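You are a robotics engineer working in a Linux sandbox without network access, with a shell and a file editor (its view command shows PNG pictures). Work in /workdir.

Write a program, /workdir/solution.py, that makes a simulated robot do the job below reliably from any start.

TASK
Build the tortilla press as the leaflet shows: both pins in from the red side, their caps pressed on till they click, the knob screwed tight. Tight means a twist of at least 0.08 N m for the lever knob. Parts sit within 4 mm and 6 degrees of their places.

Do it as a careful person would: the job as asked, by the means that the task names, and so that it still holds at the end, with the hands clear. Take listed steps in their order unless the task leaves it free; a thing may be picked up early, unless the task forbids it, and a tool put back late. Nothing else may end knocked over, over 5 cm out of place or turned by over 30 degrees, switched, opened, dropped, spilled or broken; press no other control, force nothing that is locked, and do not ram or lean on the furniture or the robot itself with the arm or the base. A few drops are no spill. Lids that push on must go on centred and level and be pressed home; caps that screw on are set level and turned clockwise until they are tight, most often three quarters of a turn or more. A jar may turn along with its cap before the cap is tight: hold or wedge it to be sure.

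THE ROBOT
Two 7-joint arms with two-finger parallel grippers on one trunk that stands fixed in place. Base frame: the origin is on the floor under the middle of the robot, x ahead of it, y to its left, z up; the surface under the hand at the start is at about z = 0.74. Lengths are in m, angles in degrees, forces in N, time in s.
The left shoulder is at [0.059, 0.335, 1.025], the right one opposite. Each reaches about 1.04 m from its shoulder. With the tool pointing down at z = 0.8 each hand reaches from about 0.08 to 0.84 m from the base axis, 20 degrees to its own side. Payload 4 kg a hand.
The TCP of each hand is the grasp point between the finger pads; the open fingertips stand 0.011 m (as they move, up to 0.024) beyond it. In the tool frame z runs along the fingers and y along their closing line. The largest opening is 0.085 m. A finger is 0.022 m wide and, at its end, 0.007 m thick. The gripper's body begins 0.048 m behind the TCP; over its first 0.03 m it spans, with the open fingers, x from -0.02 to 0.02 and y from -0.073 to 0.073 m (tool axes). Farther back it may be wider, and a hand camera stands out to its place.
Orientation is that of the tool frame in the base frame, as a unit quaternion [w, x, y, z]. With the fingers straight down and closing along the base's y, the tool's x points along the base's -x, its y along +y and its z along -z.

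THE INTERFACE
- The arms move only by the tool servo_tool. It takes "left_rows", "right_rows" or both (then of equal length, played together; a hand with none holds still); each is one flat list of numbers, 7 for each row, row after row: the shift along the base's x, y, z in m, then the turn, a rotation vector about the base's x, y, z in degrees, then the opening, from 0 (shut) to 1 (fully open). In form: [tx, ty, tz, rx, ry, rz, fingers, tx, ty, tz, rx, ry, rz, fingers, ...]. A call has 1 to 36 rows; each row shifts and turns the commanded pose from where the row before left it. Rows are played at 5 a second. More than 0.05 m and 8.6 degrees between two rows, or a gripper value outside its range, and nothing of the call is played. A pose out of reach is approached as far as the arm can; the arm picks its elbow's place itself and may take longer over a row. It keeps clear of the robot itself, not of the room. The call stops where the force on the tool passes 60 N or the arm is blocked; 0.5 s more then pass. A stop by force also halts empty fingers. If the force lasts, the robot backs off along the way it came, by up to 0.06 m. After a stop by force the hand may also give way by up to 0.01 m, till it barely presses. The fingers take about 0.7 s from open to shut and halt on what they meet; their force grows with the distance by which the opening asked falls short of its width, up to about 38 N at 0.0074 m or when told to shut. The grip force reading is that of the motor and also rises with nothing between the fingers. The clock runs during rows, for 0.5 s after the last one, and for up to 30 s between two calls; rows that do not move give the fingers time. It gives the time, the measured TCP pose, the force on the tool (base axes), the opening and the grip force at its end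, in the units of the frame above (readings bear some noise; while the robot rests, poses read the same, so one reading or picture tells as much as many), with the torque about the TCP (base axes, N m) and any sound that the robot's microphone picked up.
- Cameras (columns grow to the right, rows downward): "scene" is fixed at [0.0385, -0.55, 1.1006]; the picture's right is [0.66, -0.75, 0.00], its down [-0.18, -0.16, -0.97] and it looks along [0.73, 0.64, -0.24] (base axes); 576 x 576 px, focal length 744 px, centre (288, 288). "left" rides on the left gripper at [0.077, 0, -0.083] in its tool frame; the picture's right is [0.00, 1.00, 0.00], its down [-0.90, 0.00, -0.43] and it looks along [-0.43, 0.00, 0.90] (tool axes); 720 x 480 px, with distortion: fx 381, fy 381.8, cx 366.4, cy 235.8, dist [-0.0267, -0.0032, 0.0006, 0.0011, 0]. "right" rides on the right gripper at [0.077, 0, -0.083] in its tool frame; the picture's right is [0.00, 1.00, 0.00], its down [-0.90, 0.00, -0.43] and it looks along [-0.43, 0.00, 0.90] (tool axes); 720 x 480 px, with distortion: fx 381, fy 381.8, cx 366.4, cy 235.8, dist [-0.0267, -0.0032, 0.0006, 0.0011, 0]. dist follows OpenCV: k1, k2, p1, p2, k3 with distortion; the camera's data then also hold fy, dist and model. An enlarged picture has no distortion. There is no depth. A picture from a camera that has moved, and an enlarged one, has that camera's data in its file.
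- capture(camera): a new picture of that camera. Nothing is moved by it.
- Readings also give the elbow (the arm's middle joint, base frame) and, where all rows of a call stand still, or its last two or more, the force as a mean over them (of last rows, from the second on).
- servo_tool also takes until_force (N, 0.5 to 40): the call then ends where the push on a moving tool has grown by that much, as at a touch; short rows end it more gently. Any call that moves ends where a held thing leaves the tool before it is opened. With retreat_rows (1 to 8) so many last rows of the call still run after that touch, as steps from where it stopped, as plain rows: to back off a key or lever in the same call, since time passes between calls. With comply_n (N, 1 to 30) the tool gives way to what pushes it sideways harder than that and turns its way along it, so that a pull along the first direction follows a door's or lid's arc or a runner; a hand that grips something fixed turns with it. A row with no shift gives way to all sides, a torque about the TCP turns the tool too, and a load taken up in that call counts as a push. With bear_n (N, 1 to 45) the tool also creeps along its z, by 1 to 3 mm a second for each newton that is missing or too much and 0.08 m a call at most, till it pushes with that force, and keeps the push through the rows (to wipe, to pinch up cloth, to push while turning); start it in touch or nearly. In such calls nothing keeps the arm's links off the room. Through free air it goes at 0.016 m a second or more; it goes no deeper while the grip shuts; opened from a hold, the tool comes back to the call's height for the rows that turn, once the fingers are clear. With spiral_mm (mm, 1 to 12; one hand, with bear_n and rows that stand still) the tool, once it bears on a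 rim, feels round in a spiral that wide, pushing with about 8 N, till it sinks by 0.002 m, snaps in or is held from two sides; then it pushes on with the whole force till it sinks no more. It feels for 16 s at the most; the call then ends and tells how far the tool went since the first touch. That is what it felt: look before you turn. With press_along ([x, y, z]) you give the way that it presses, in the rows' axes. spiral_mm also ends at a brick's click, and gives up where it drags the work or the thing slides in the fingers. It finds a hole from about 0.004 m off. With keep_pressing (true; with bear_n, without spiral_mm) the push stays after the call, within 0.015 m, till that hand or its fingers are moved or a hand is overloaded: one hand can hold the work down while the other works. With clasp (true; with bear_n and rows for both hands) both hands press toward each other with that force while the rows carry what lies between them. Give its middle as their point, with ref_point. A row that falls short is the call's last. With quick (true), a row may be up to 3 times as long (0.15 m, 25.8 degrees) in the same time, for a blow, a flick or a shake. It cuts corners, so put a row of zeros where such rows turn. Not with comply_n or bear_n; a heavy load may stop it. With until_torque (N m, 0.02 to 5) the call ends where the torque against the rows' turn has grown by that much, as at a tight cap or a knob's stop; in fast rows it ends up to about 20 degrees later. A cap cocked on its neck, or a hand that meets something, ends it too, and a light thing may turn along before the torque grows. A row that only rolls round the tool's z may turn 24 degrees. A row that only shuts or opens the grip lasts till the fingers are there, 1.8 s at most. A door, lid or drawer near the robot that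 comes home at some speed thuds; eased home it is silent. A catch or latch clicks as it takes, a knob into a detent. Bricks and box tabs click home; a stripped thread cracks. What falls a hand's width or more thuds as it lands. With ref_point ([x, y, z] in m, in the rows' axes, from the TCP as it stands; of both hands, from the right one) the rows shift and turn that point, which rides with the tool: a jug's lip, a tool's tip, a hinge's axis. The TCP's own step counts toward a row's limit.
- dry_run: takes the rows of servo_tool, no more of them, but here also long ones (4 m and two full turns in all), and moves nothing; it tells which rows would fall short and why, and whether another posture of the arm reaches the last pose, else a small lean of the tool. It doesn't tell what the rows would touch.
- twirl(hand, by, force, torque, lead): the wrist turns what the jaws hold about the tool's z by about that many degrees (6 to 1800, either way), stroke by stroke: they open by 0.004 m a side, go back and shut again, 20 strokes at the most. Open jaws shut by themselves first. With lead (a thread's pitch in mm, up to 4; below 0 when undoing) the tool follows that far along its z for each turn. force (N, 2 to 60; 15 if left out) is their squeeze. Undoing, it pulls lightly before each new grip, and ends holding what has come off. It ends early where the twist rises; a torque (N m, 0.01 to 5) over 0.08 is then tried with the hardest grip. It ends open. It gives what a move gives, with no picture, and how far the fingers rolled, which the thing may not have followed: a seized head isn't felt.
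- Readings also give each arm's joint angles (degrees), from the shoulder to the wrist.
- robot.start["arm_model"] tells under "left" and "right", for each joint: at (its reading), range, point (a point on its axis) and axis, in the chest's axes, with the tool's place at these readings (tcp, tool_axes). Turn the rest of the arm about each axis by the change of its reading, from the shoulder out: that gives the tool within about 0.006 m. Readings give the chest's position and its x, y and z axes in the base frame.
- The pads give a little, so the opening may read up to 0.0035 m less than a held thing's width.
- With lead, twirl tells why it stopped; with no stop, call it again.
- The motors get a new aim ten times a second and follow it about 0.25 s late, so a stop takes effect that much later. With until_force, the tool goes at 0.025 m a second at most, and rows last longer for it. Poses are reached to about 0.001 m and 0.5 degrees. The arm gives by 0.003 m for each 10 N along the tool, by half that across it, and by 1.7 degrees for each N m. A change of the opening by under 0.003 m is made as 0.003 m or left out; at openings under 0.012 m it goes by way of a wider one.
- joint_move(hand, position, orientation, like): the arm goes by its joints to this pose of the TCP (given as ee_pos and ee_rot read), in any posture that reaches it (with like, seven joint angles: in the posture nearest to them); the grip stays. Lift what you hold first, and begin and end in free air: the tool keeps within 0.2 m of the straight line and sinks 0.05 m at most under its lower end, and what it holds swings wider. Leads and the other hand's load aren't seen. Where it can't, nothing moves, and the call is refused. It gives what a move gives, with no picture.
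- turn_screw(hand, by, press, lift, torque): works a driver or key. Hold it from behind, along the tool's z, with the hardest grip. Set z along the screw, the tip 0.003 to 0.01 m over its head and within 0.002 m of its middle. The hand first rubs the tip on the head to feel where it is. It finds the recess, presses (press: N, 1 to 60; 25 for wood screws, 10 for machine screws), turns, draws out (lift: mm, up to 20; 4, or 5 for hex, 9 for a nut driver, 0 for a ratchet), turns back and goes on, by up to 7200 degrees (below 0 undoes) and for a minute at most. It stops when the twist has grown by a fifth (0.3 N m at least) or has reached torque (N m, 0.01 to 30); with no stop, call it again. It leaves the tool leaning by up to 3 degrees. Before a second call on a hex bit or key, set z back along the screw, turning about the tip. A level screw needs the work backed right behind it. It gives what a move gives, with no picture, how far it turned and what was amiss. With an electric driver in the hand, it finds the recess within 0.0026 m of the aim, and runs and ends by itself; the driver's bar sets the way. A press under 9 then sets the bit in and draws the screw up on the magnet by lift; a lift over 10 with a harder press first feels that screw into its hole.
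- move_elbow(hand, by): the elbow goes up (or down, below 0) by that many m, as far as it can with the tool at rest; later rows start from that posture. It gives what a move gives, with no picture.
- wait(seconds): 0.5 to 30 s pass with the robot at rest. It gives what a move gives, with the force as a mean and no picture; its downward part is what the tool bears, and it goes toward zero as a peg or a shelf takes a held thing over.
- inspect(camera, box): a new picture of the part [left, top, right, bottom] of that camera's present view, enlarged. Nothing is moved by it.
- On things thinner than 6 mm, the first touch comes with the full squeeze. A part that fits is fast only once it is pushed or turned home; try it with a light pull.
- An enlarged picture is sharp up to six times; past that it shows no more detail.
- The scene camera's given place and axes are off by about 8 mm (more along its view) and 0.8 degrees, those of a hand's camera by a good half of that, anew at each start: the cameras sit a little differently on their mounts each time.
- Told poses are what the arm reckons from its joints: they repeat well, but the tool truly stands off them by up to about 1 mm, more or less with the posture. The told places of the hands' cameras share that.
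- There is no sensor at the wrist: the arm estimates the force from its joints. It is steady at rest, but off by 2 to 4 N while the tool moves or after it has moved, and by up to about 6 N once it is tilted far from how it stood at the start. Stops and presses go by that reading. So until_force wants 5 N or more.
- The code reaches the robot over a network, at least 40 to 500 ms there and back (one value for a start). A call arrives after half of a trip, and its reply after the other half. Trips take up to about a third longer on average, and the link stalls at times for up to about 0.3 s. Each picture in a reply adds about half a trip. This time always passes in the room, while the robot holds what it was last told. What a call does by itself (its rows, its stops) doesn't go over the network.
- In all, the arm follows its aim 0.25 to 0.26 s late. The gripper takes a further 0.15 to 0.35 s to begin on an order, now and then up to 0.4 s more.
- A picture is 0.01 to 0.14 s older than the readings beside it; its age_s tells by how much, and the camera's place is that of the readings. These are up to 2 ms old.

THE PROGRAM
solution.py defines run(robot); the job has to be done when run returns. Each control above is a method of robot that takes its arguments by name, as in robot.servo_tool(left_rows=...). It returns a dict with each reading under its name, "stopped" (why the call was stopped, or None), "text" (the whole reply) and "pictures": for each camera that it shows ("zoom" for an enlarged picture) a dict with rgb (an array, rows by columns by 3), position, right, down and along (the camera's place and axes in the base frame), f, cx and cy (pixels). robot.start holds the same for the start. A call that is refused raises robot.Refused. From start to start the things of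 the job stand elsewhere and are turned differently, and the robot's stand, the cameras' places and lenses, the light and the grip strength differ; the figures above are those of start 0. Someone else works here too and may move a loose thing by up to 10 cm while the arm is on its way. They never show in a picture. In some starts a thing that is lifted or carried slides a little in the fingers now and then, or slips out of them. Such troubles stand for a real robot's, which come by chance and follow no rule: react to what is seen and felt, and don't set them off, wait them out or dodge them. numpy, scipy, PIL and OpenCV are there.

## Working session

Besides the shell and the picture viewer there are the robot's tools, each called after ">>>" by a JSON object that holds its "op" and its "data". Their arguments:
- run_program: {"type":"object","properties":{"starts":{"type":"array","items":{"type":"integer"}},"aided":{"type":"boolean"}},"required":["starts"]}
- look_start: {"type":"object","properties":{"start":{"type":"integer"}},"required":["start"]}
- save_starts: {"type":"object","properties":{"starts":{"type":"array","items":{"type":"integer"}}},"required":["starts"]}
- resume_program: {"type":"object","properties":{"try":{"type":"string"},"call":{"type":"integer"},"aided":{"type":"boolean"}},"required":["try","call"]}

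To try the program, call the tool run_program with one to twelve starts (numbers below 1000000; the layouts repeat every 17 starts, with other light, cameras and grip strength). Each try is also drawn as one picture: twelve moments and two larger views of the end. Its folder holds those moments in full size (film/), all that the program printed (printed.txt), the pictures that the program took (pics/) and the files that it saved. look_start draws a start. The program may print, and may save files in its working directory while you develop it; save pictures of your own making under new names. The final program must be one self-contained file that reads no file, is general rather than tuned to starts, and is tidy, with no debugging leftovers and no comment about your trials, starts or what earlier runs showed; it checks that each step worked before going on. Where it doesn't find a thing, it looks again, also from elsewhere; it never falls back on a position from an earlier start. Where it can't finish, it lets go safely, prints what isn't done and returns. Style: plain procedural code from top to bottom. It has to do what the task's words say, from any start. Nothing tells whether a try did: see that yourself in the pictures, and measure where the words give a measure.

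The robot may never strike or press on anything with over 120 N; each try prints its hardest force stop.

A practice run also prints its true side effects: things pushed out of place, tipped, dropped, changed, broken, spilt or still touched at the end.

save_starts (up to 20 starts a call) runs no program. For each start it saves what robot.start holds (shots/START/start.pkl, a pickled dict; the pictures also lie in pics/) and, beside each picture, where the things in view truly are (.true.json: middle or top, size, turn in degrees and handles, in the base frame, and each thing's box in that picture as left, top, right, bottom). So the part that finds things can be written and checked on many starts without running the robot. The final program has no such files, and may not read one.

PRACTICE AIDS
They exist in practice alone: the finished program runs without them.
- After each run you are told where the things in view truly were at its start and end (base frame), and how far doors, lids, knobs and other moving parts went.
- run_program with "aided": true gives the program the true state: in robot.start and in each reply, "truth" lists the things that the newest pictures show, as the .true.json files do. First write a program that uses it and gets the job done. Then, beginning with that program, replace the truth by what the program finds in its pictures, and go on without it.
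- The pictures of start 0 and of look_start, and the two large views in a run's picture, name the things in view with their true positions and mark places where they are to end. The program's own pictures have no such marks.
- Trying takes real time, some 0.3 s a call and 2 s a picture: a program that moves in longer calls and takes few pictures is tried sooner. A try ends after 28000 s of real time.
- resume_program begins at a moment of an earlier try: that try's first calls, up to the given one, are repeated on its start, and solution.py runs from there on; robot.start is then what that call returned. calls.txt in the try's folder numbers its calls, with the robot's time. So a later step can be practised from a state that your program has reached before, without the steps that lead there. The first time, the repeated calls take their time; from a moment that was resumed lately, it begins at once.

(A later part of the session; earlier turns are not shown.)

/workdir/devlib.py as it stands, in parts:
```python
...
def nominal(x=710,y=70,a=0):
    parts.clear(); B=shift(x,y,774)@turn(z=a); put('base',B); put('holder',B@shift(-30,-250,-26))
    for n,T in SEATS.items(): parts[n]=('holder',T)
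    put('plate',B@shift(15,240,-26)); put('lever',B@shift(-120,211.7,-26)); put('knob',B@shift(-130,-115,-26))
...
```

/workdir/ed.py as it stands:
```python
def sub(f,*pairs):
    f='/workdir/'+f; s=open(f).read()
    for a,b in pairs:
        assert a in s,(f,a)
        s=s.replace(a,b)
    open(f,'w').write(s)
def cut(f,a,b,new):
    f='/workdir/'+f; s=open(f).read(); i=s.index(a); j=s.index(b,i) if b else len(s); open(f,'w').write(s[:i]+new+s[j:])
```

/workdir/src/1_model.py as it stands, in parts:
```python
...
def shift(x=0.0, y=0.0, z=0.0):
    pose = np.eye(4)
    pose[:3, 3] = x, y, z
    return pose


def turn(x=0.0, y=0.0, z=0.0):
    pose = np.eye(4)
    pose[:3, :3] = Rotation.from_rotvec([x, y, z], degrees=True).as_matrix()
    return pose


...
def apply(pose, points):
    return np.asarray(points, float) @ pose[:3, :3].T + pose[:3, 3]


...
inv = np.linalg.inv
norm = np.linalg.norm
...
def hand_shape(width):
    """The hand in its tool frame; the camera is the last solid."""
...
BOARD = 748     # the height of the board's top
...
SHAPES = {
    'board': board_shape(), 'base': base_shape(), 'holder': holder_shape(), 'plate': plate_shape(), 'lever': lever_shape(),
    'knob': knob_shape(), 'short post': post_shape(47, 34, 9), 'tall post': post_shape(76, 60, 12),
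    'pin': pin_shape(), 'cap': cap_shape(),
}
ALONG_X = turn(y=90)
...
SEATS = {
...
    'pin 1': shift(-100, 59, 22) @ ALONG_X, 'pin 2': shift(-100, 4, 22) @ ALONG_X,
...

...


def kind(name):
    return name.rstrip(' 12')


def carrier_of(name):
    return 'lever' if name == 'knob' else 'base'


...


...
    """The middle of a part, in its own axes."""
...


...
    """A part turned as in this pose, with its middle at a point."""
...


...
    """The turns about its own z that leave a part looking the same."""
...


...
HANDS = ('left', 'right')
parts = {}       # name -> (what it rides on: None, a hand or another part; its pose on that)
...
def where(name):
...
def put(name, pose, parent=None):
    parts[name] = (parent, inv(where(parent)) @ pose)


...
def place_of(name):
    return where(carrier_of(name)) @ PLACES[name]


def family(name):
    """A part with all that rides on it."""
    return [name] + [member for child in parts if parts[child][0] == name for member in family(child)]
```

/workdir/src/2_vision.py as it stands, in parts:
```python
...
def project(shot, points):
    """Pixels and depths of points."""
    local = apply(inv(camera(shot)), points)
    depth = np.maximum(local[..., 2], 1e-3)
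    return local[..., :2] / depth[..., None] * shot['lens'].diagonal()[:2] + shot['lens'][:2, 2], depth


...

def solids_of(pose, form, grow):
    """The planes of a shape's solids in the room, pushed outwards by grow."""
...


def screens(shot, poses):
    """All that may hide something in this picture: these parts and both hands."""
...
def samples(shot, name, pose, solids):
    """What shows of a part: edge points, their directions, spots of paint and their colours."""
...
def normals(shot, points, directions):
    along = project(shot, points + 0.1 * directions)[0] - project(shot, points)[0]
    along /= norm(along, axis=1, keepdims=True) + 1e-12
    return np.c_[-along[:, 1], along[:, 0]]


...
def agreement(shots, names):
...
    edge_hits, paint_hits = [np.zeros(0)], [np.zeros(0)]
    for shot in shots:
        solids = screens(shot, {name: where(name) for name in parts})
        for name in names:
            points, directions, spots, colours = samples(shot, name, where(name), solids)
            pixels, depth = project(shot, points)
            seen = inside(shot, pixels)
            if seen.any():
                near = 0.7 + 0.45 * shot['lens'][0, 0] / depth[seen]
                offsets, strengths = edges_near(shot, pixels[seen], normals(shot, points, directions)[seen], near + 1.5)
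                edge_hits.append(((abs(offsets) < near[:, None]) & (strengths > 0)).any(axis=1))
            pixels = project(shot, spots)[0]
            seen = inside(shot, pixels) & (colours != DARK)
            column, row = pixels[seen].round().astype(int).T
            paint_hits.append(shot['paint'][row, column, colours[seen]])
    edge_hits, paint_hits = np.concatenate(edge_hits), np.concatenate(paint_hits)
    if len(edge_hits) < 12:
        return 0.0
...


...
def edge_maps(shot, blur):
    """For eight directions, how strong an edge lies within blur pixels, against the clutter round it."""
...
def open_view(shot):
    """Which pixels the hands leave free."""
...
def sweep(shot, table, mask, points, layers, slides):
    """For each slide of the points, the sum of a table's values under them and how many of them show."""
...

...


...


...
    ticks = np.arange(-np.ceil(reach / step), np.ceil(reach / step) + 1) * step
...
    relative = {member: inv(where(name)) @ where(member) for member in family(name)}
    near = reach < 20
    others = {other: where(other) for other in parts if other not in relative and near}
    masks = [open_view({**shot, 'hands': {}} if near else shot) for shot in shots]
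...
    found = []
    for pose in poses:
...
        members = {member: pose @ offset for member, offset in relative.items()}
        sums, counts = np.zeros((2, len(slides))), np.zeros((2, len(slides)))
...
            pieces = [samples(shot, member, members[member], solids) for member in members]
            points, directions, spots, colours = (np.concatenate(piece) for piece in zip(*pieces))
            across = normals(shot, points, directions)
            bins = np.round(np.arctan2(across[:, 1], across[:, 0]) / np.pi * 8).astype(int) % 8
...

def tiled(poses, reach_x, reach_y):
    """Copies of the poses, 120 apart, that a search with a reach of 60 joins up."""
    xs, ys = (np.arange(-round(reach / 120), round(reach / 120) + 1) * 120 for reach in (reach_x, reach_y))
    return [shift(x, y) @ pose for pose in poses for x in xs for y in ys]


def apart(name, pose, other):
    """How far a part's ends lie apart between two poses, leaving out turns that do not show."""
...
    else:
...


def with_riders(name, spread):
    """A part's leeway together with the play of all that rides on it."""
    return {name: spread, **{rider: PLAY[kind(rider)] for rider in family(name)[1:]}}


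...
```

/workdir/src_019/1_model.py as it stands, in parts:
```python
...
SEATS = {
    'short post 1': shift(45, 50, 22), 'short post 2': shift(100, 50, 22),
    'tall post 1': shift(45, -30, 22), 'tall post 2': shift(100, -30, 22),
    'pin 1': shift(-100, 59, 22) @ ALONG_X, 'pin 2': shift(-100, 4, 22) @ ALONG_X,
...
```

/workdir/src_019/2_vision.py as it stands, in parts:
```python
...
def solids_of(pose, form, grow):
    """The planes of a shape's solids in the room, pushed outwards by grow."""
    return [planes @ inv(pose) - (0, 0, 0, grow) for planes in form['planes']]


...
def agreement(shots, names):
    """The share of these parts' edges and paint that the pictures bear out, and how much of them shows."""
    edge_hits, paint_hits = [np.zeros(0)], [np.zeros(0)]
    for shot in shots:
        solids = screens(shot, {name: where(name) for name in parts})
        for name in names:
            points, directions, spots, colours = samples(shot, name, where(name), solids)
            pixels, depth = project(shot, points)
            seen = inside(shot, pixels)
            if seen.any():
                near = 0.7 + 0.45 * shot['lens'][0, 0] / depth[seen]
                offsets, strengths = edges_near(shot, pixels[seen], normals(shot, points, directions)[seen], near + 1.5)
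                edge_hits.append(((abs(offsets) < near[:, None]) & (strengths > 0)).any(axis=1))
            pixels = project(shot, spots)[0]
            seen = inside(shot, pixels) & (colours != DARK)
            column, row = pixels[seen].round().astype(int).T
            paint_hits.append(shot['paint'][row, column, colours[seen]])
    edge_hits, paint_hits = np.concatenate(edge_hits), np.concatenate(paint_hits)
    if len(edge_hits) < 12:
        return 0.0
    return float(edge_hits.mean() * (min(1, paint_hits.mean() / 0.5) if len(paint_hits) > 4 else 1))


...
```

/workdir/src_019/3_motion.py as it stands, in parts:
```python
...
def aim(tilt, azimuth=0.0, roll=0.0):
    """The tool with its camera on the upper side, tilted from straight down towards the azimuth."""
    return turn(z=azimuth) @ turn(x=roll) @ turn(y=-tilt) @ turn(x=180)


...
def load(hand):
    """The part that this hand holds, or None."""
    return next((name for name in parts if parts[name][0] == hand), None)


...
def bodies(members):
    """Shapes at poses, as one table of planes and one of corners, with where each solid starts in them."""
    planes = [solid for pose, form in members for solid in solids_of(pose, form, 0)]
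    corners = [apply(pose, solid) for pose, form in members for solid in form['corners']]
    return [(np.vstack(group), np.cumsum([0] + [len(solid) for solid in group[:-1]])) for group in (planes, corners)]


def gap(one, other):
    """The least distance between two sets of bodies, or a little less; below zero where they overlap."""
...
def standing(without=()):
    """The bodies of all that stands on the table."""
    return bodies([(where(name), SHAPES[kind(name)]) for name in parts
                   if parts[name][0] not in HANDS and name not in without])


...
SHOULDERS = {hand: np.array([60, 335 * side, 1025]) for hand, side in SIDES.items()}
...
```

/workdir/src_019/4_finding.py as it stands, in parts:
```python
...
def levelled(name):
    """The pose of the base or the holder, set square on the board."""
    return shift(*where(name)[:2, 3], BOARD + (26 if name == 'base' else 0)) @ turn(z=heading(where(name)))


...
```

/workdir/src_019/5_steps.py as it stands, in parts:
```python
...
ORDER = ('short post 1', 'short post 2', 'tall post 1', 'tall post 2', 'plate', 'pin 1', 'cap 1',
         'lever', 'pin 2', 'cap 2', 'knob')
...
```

```bash
cd /workdir
python - <<'E'
from ed import *
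sub('src/1_model.py',
("""    'short post 1': shift(45, 50, 22), 'short post 2': shift(100, 50, 22),
    'tall post 1': shift(45, -30, 22), 'tall post 2': shift(100, -30, 22),""",
"""    'short post 1': shift(100, 50, 22), 'short post 2': shift(45, 50, 22),
    'tall post 1': shift(100, -30, 22), 'tall post 2': shift(45, -30, 22),"""),
("""

def kind(name):""",
"""
# The ways in which a part comes to rest on a flat top.
POST_RESTS = [turn(y=90), turn(x=90), turn()]
RESTS = {'short post': POST_RESTS, 'tall post': POST_RESTS, 'plate': [turn()], 'lever': [turn(), turn(y=90), turn(y=-90)],
         'pin': [turn(y=95)], 'cap': [turn(y=90), turn(), turn(x=180)], 'knob': [turn(), turn(y=78)]}


def kind(name):"""),
("""def carrier_of(name):
    return 'lever' if name == 'knob' else 'base'
""","""def carrier_of(name):
    return 'lever' if name == 'knob' else 'base'


def hull_of(name):
    return np.vstack(SHAPES[kind(name)]['corners'])


def centre_of(name):
    \"\"\"The middle of a part, in its own axes.\"\"\"
    return (hull_of(name).min(axis=0) + hull_of(name).max(axis=0)) / 2


def centred(name, pose, point):
    \"\"\"A part turned as in this pose, with its middle at a point.\"\"\"
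    return shift(*point - apply(pose, centre_of(name))) @ pose


def spins(name):
    \"\"\"The turns about its own z that leave a part looking the same.\"\"\"
    step = 15 if SHAPES[kind(name)]['profiles'] else 180 if 'post' in name else 360
    return [turn(z=angle) for angle in range(0, 360, step)]
"""),
("""def solids_of""","""def solids_of""") if False else ("def family(name):","def family(name):"))

sub('src/2_vision.py',
("""    return [planes @ inv(pose) - (0, 0, 0, grow) for planes in form['planes']]""",
"""    back = inv(pose)
    return [planes @ back - (0, 0, 0, grow) for planes in form['planes']]"""),
("""    return float(edge_hits.mean() * (min(1, paint_hits.mean() / 0.5) if len(paint_hits) > 4 else 1))""",
"""    share = (edge_hits.sum() + 4) / (len(edge_hits) + 8)
    return float(share * (min(1, paint_hits.mean() / 0.5) if len(paint_hits) > 4 else 1))"""),
('''"""The share of these parts' edges and paint that the pictures bear out, and how much of them shows."""''',
 '''"""The share of these parts' edges and paint that the pictures bear out."""'''))
cut('src/2_vision.py','def search(','def tiled(','''def relief(without):
    """The height of all that stands on the table, in cells of 2 mm with every rim drawn in a little."""
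    heights = np.zeros((700, 700), np.float32)
    for name in parts:
        if name != without and parts[name][0] not in HANDS:
            for corners in SHAPES[kind(name)]['corners']:
                points = apply(where(name), corners)
                cells = cv2.convexHull(((points[:, :2] + (0, 700)) / 2).astype(np.int32))
                heights = np.maximum(heights, cv2.fillConvexPoly(np.zeros_like(heights), cells, points[:, 2].max()))
    return cv2.erode(np.maximum(heights, BOARD - 8), np.ones((5, 5), np.uint8))


def landed(name, pose, slides, heights):
    """The slides of a part, each raised or lowered until the part touches the relief."""
    hull = hull_of(name)
    points = apply(pose, np.vstack([hull, SHAPES[kind(name)]['edges'][::4, :3]]))
    column, row = np.clip((points[:, None, :2] + slides[:, :2] + (0, 700)) / 2, 0, 699).astype(int).T
    return np.c_[slides[:, :2], (heights[row, column] - points[:, 2]).max(axis=1)]


def search(shots, name, poses, reach, step, axes=((1, 0, 0), (0, 1, 0)), keep=6, heights=None):
    """Slide a part from each of these poses along the axes or over a relief; the poses that match best."""
    ticks = np.arange(-np.ceil(reach / step), np.ceil(reach / step) + 1) * step
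    slides = np.stack(np.meshgrid(*[ticks] * len(axes)), -1).reshape(-1, len(axes)) @ np.array(axes, float)
    relative = {member: inv(where(name)) @ where(member) for member in family(name)}
    near = reach < 20
    others = {other: where(other) for other in parts if other not in relative and near}
    masks = [open_view({**shot, 'hands': {}} if near else shot) for shot in shots]
    covers = [screens(shot if near else {**shot, 'hands': {}}, others) for shot in shots]
    found = []
    for pose in poses:
        if heights is not None:
            slides = landed(name, pose, slides, heights)
        members = {member: pose @ offset for member, offset in relative.items()}
        sums, counts = np.zeros((2, len(slides))), np.zeros((2, len(slides)))
        for shot, mask, cover in zip(shots, masks, covers):
            solids = cover + screens({**shot, 'hands': {}}, members)
            pieces = [samples(shot, member, members[member], solids) for member in members]
            points, directions, spots, colours = (np.concatenate(piece) for piece in zip(*pieces))
            across = normals(shot, points, directions)
            bins = np.round(np.arctan2(across[:, 1], across[:, 0]) / np.pi * 8).astype(int) % 8
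            blur = int(np.clip(step * shot['lens'][0, 0] / project(shot, pose[:3, 3])[1] / 2, 1, 5)) * 2 + 1
            for k, (table, at, layers) in enumerate(((edge_maps(shot, blur), points, bins), (shot['paint'], spots, colours))):
                total, seen = sweep(shot, table, mask, at, layers, slides)
                sums[k] += total
                counts[k] += seen + 0.3 * (len(at) - seen)
        scores = sums[0] / (counts[0] + 10) + 0.5 * sums[1] / (counts[1] + 10)
        found += [(scores[i], shift(*slides[i]) @ pose) for i in np.argsort(-scores)[:12]]
    best = []
    for _, pose in sorted(found, key=lambda entry: -entry[0]):
        if len(best) == keep:
            break
        if all(apart(name, pose, other) > 2.5 * step for other in best):
            best.append(pose)
    return best


''')
cut('src/2_vision.py','def apart(','def with_riders(','''def apart(name, pose, other):
    """How far a part's ends lie apart between two poses, leaving out turns that do not show."""
    corners = hull_of(name)
    if SHAPES[kind(name)]['profiles']:
        corners, turns = np.array([(0, 0, corners[:, 2].min()), (0, 0, corners[:, 2].max())]), [turn()]
    else:
        turns = spins(name)
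    return min(norm(apply(pose @ spin, corners) - apply(other, corners), axis=1).max() for spin in turns)


''')
E
cat > t_g.py <<'E'
from devlib import *
for base_xy in ((710,70),(719,34),(719,70)):
  nominal(*base_xy); put('board',levelled('base')@shift(z=-26))
  for name in ORDER[:6]: put(name,place_of(name),carrier_of(name))
  things=standing(['cap 1'])
  for tilt in (20,25,30):
   grip=inv(ALONG_X) @ shift(18.8,0,-1.7) @ aim(tilt)@shift(z=-24)
   for r in (0,15,20,25,30):
    fin=place_of('cap 1')@turn(z=r)@grip; out=shift(34)@fin
    print(tilt,r,np.round([[gap(bodies([(p,hand_shape(20+s))]),things) for s in (0,10,14)] for p in (fin,out)],1).tolist(),[round(norm(apply(p,(0,0,-310))-SHOULDERS['right'])) for p in (fin,out)])
  print()
E
python t_g.py | sed -n '1,15p;33,48p'
```

```text
20 0 [[2.2, 2.6, 2.6], [8.5, 8.5, 8.6]] [778, 804]
20 15 [[1.3, 1.3, 1.3], [4.2, 2.9, 2.5]] [727, 754]
20 20 [[1.0, 1.0, 0.6], [4.0, 1.2, 0.6]] [711, 739]
20 25 [[0.7, -0.5, -1.2], [4.5, -0.5, -1.2]] [696, 725]
20 30 [[-0.4, -2.9, -3.8], [4.9, -0.1, -2.1]] [683, 712]
25 0 [[0.2, 0.7, 1.0], [7.7, 7.7, 7.7]] [756, 782]
25 15 [[-0.8, -0.8, -0.8], [3.3, 2.0, 1.6]] [706, 733]
25 20 [[-1.2, -1.2, -1.2], [4.0, 0.3, -0.3]] [690, 718]
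25 25 [[-1.6, -1.6, -2.0], [4.5, -0.5, -2.0]] [676, 704]
25 30 [[-3.2, -5.7, -6.6], [4.9, -0.1, -2.1]] [662, 691]
30 0 [[-1.8, -1.0, 1.0], [7.1, 7.1, 7.1]] [736, 761]
30 15 [[-4.3, -4.3, -4.4], [3.3, 1.2, 0.8]] [686, 713]
30 20 [[-4.3, -4.3, -4.4], [4.0, -0.5, -1.1]] [671, 698]
30 25 [[-4.3, -4.3, -4.7], [3.4, -0.5, -2.5]] [657, 685]
30 30 [[-6.2, -8.7, -9.6], [0.3, -0.1, -2.1]] [643, 672]
20 0 [[2.2, 2.6, 2.6], [8.5, 8.5, 8.6]] [785, 811]
20 15 [[1.3, 1.3, 1.3], [4.2, 2.9, 2.5]] [734, 762]
20 20 [[1.0, 1.0, 0.6], [4.0, 1.2, 0.6]] [719, 747]
20 25 [[0.7, -0.5, -1.2], [4.5, -0.5, -1.2]] [704, 733]
20 30 [[-0.4, -2.9, -3.8], [4.9, -0.1, -2.1]] [690, 720]
25 0 [[0.2, 0.7, 1.0], [7.7, 7.7, 7.7]] [763, 789]
25 15 [[-0.8, -0.8, -0.8], [3.3, 2.0, 1.6]] [713, 740]
25 20 [[-1.2, -1.2, -1.2], [4.0, 0.3, -0.3]] [698, 726]
25 25 [[-1.6, -1.6, -2.0], [4.5, -0.5, -2.0]] [683, 712]
25 30 [[-3.2, -5.7, -6.6], [4.9, -0.1, -2.1]] [670, 699]
30 0 [[-1.8, -1.0, 1.0], [7.1, 7.1, 7.1]] [743, 768]
30 15 [[-4.3, -4.3, -4.4], [3.3, 1.2, 0.8]] [693, 720]
30 20 [[-4.3, -4.3, -4.4], [4.0, -0.5, -1.1]] [678, 706]
30 25 [[-4.3, -4.3, -4.7], [3.4, -0.5, -2.5]] [664, 692]
30 30 [[-6.2, -8.7, -9.6], [0.3, -0.1, -2.1]] [651, 679]
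```

```bash
cd /workdir && python - <<'E'
import json,glob
for s in range(17):
    for f in sorted(glob.glob(f'shots/{s}/pics/*.true.json')):
        t=json.load(open(f)); t=t if isinstance(t,list) else t.get('things',t)
        b=[x for x in t if 'base' in x.get('name','')]
        if b: print(s,{k:v for k,v in b[0].items() if k not in('box','name','size')}); break
E
grep -B1 -A12 "== mount cap 1" runs/019_start6/dev.txt | cut -c1-200; sed -n '/== mount cap 1/,/== mount lever/p' runs/019_start0/dev.txt | tail -42 | cut -c1-200
```

```text
0 {'centre': [0.712, 0.07, 0.761], 'yaw': -89.0, 'tilt': 0, 'foot_top_z': [0.748, 0.774]}
1 {'centre': [0.71, 0.07, 0.761], 'yaw': -90.0, 'tilt': 0, 'foot_top_z': [0.748, 0.774]}
2 {'centre': [0.71, 0.07, 0.761], 'yaw': -90.0, 'tilt': 0, 'foot_top_z': [0.748, 0.774]}
3 {'centre': [0.708, 0.062, 0.761], 'yaw': -90.0, 'tilt': 0, 'foot_top_z': [0.748, 0.774]}
4 {'centre': [0.71, 0.07, 0.761], 'yaw': -90.0, 'tilt': 0, 'foot_top_z': [0.748, 0.774]}
5 {'centre': [0.712, 0.034, 0.761], 'yaw': -90.0, 'tilt': 0, 'foot_top_z': [0.748, 0.774]}
6 {'centre': [0.71, 0.07, 0.761], 'yaw': -90.0, 'tilt': 0, 'foot_top_z': [0.748, 0.774]}
7 {'centre': [0.71, 0.07, 0.761], 'yaw': -90.0, 'tilt': 0, 'foot_top_z': [0.748, 0.774]}
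8 {'centre': [0.711, 0.047, 0.761], 'yaw': -90.0, 'tilt': 0, 'foot_top_z': [0.748, 0.774]}
9 {'centre': [0.71, 0.07, 0.761], 'yaw': -90.0, 'tilt': 0, 'foot_top_z': [0.748, 0.774]}
10 {'centre': [0.713, 0.054, 0.761], 'yaw': -91.0, 'tilt': 0, 'foot_top_z': [0.748, 0.774]}
11 {'centre': [0.71, 0.07, 0.761], 'yaw': -90.0, 'tilt': 0, 'foot_top_z': [0.748, 0.774]}
12 {'centre': [0.71, 0.07, 0.761], 'yaw': -90.0, 'tilt': 0, 'foot_top_z': [0.748, 0.774]}
13 {'centre': [0.71, 0.07, 0.761], 'yaw': -90.0, 'tilt': 0, 'foot_top_z': [0.748, 0.774]}
14 {'centre': [0.71, 0.07, 0.761], 'yaw': -90.0, 'tilt': 0, 'foot_top_z': [0.748, 0.774]}
15 {'centre': [0.71, 0.07, 0.761], 'yaw': -90.0, 'tilt': 0, 'foot_top_z': [0.748, 0.774]}
16 {'centre': [0.719, 0.059, 0.761], 'yaw': -92.0, 'tilt': 0, 'foot_top_z': [0.748, 0.774]}
    settle pin 1 0.78 off [0.4, -0.1, -0.2, 0.4, 1.1, -0.0]
== mount cap 1 after call 193
  [194] 272s r [584.7, -241.7, 839.0] F[-2.6, 2.5, 0.2] w40.3 q[14, 33, 2, 108, 8, 19, -19]
  [195] inspect right
    settle holder 0.98 at [681.3, -180.8, 747.9, 0.0, -0.0, -0.2]
    settle cap 1 0.98 at [575.2, -241.1, 767.7, 0.2, 90.0, -0.2]
  [196] 273s r [586.0, -241.6, 826.4] F[-1.0, 2.6, -0.3] w40.3
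  [197] 276s r [585.7, -241.6, 788.3] F[-1.2, 2.6, 1.0] w40.3
    feel left 0.6
  [198] capture right
    settle holder 0.93 at [681.3, -180.3, 748.0, 0.0, 0.0, -0.1]
    settle cap 1 0.97 at [575.2, -240.9, 767.9, -0.1, 89.9, 0.1]
  [199] 277s r [585.7, -241.4, 788.8] F[-1.7, 1.8, 0.5] w20.1
  [200] 278s r [585.8, -240.8, 813.8] F[-2.3, 1.7, 0.4] w20.1
    feel left 0.4
  [207] 331s l [639.8, 168.0, 808.6] F[3.4, 1.9, -0.6] w0.0 r [768.2, 160.0, 827.8] F[0.2, -0.4, -0.1] w20.0
  [208] 332s l [639.7, 168.0, 808.5] F[3.3, 2.0, -0.7] w0.0 r [766.2, 159.9, 829.3] F[-0.4, 0.0, 0.2] w20.0
  [209] 333s l [640.3, 168.9, 808.6] F[3.0, 1.6, -1.1] w0.0 r [764.6, 160.0, 828.1] F[0.5, -0.2, 1.3] w20.0
  [210] 334s l [640.1, 168.0, 807.8] F[2.8, 1.9, -1.3] w0.0 r [762.7, 159.2, 828.4] F[-0.1, -0.3, 0.5] w20.0
  [211] 335s l [639.9, 168.2, 808.5] F[2.3, 0.5, -0.2] w0.0 r [760.2, 159.3, 828.2] F[0.0, -1.0, 0.5] w20.0
  [212] 336s l [639.9, 168.5, 808.8] F[1.5, 0.0, -1.0] w0.0 r [758.6, 159.6, 828.7] F[-0.2, -0.6, 0.3] w20.0
  [213] 337s l [639.8, 168.8, 808.1] F[2.0, -0.6, -1.2] w0.0 r [755.9, 159.9, 828.4] F[-0.3, 0.6, 0.6] w20.0
  [214] 338s l [639.6, 168.6, 808.3] F[2.1, -0.5, -1.5] w0.0 r [754.9, 159.2, 828.5] F[-0.1, -0.1, -0.3] w20.0
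  [215] 338s l [639.2, 167.3, 807.8] F[-1.1, 0.0, -1.4] w0.0 r [753.4, 159.5, 829.0] F[1.1, 0.8, -0.1] w20.0
  [216] 339s l [639.1, 168.6, 808.6] F[-2.1, -2.6, -1.3] w0.0 r [752.5, 159.4, 828.2] F[2.6, 0.0, -0.2] w20.0
  [217] 340s l [638.8, 167.9, 808.8] F[-4.2, -3.9, -1.4] w0.0 r [752.6, 158.5, 828.6] F[6.1, 0.3, 0.7] w20.0
  [218] 341s l [638.9, 167.8, 808.0] F[-5.6, -3.2, -1.2] w0.0 r [752.2, 158.0, 828.9] F[8.5, -0.3, -0.1] w20.0
  [219] 342s l [638.8, 168.2, 808.0] F[-9.9, -3.2, -1.5] w0.0 r [751.8, 158.6, 829.0] F[10.0, -0.8, -0.5] w20.0
  [220] 343s l [638.3, 168.4, 807.4] F[-11.0, -2.6, -2.1] w0.0 r [751.7, 159.0, 829.0] F[12.4, -0.2, -0.5] w19.6
  [221] 344s l [638.8, 168.6, 807.6] F[-14.5, -3.1, -2.1] w0.0 r [751.8, 158.4, 829.3] F[16.5, 0.7, -0.2] w19.6
  [222] 344s l [638.7, 168.7, 807.3] F[-16.1, -3.2, -1.8] w0.0 r [751.7, 157.8, 829.6] F[18.6, -0.2, -1.0] w19.6
  [223] 345s l [638.3, 168.3, 807.7] F[-18.0, -2.5, -1.3] w0.0 r [751.2, 158.8, 829.5] F[20.7, -0.4, -0.4] w19.6
  [224] 346s l [638.5, 168.0, 808.3] F[-21.3, -1.6, -1.7] w0.0 r [751.4, 158.8, 829.4] F[23.2, -0.2, -0.8] w19.6
  [225] 347s l [639.7, 168.9, 808.8] F[-22.5, -1.0, -1.7] w0.0 r [750.0, 159.2, 828.7] F[24.8, 1.4, -1.1] w19.6 heard: snap
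  [226] 349s l [639.4, 168.8, 809.1] F[0.4, -1.7, -0.8] w0.0 r [750.1, 159.6, 828.2] F[0.7, -0.2, 0.8] w19.6
  [227] 350s l [614.3, 169.0, 808.6] F[4.4, -1.4, -1.8] w0.0
  [228] 351s r [750.4, 159.5, 828.3] F[-1.5, -0.4, 0.4] w35.6
  [229] 353s r [745.8, 154.6, 873.8] F[-1.0, 0.9, 0.5] w35.6
  [230] inspect right
    settle base 0.86 at [712.2, 70.7, 774.1, -0.0, -0.0, 1.0]
    settle base 0.87 at [712.2, 70.6, 774.1, 0.0, -0.0, 0.9]
    settle cap 1 0.84 off [-0.3, -6.2, -2.8, -4.2, 1.1, 24.9]
Traceback (most recent call last):
  File "solution.py", line 1312, in run
    else: _run(robot)
          ~~~~^^^^^^^
  File "solution.py", line 1261, in run
    mount(robot, name)
    ~~~~~^^^^^^^^^^^^^
  File "solution.py", line 1306, in mount
    dlog('== mount', name, 'after call', robot.n); _mount(robot, name)
                                                   ~~~~~~^^^^^^^^^^^^^
  File "solution.py", line 1251, in mount
    raise Trouble(f'the {name} is not in its place')
<run_path>.Trouble: the cap 1 is not in its place
```

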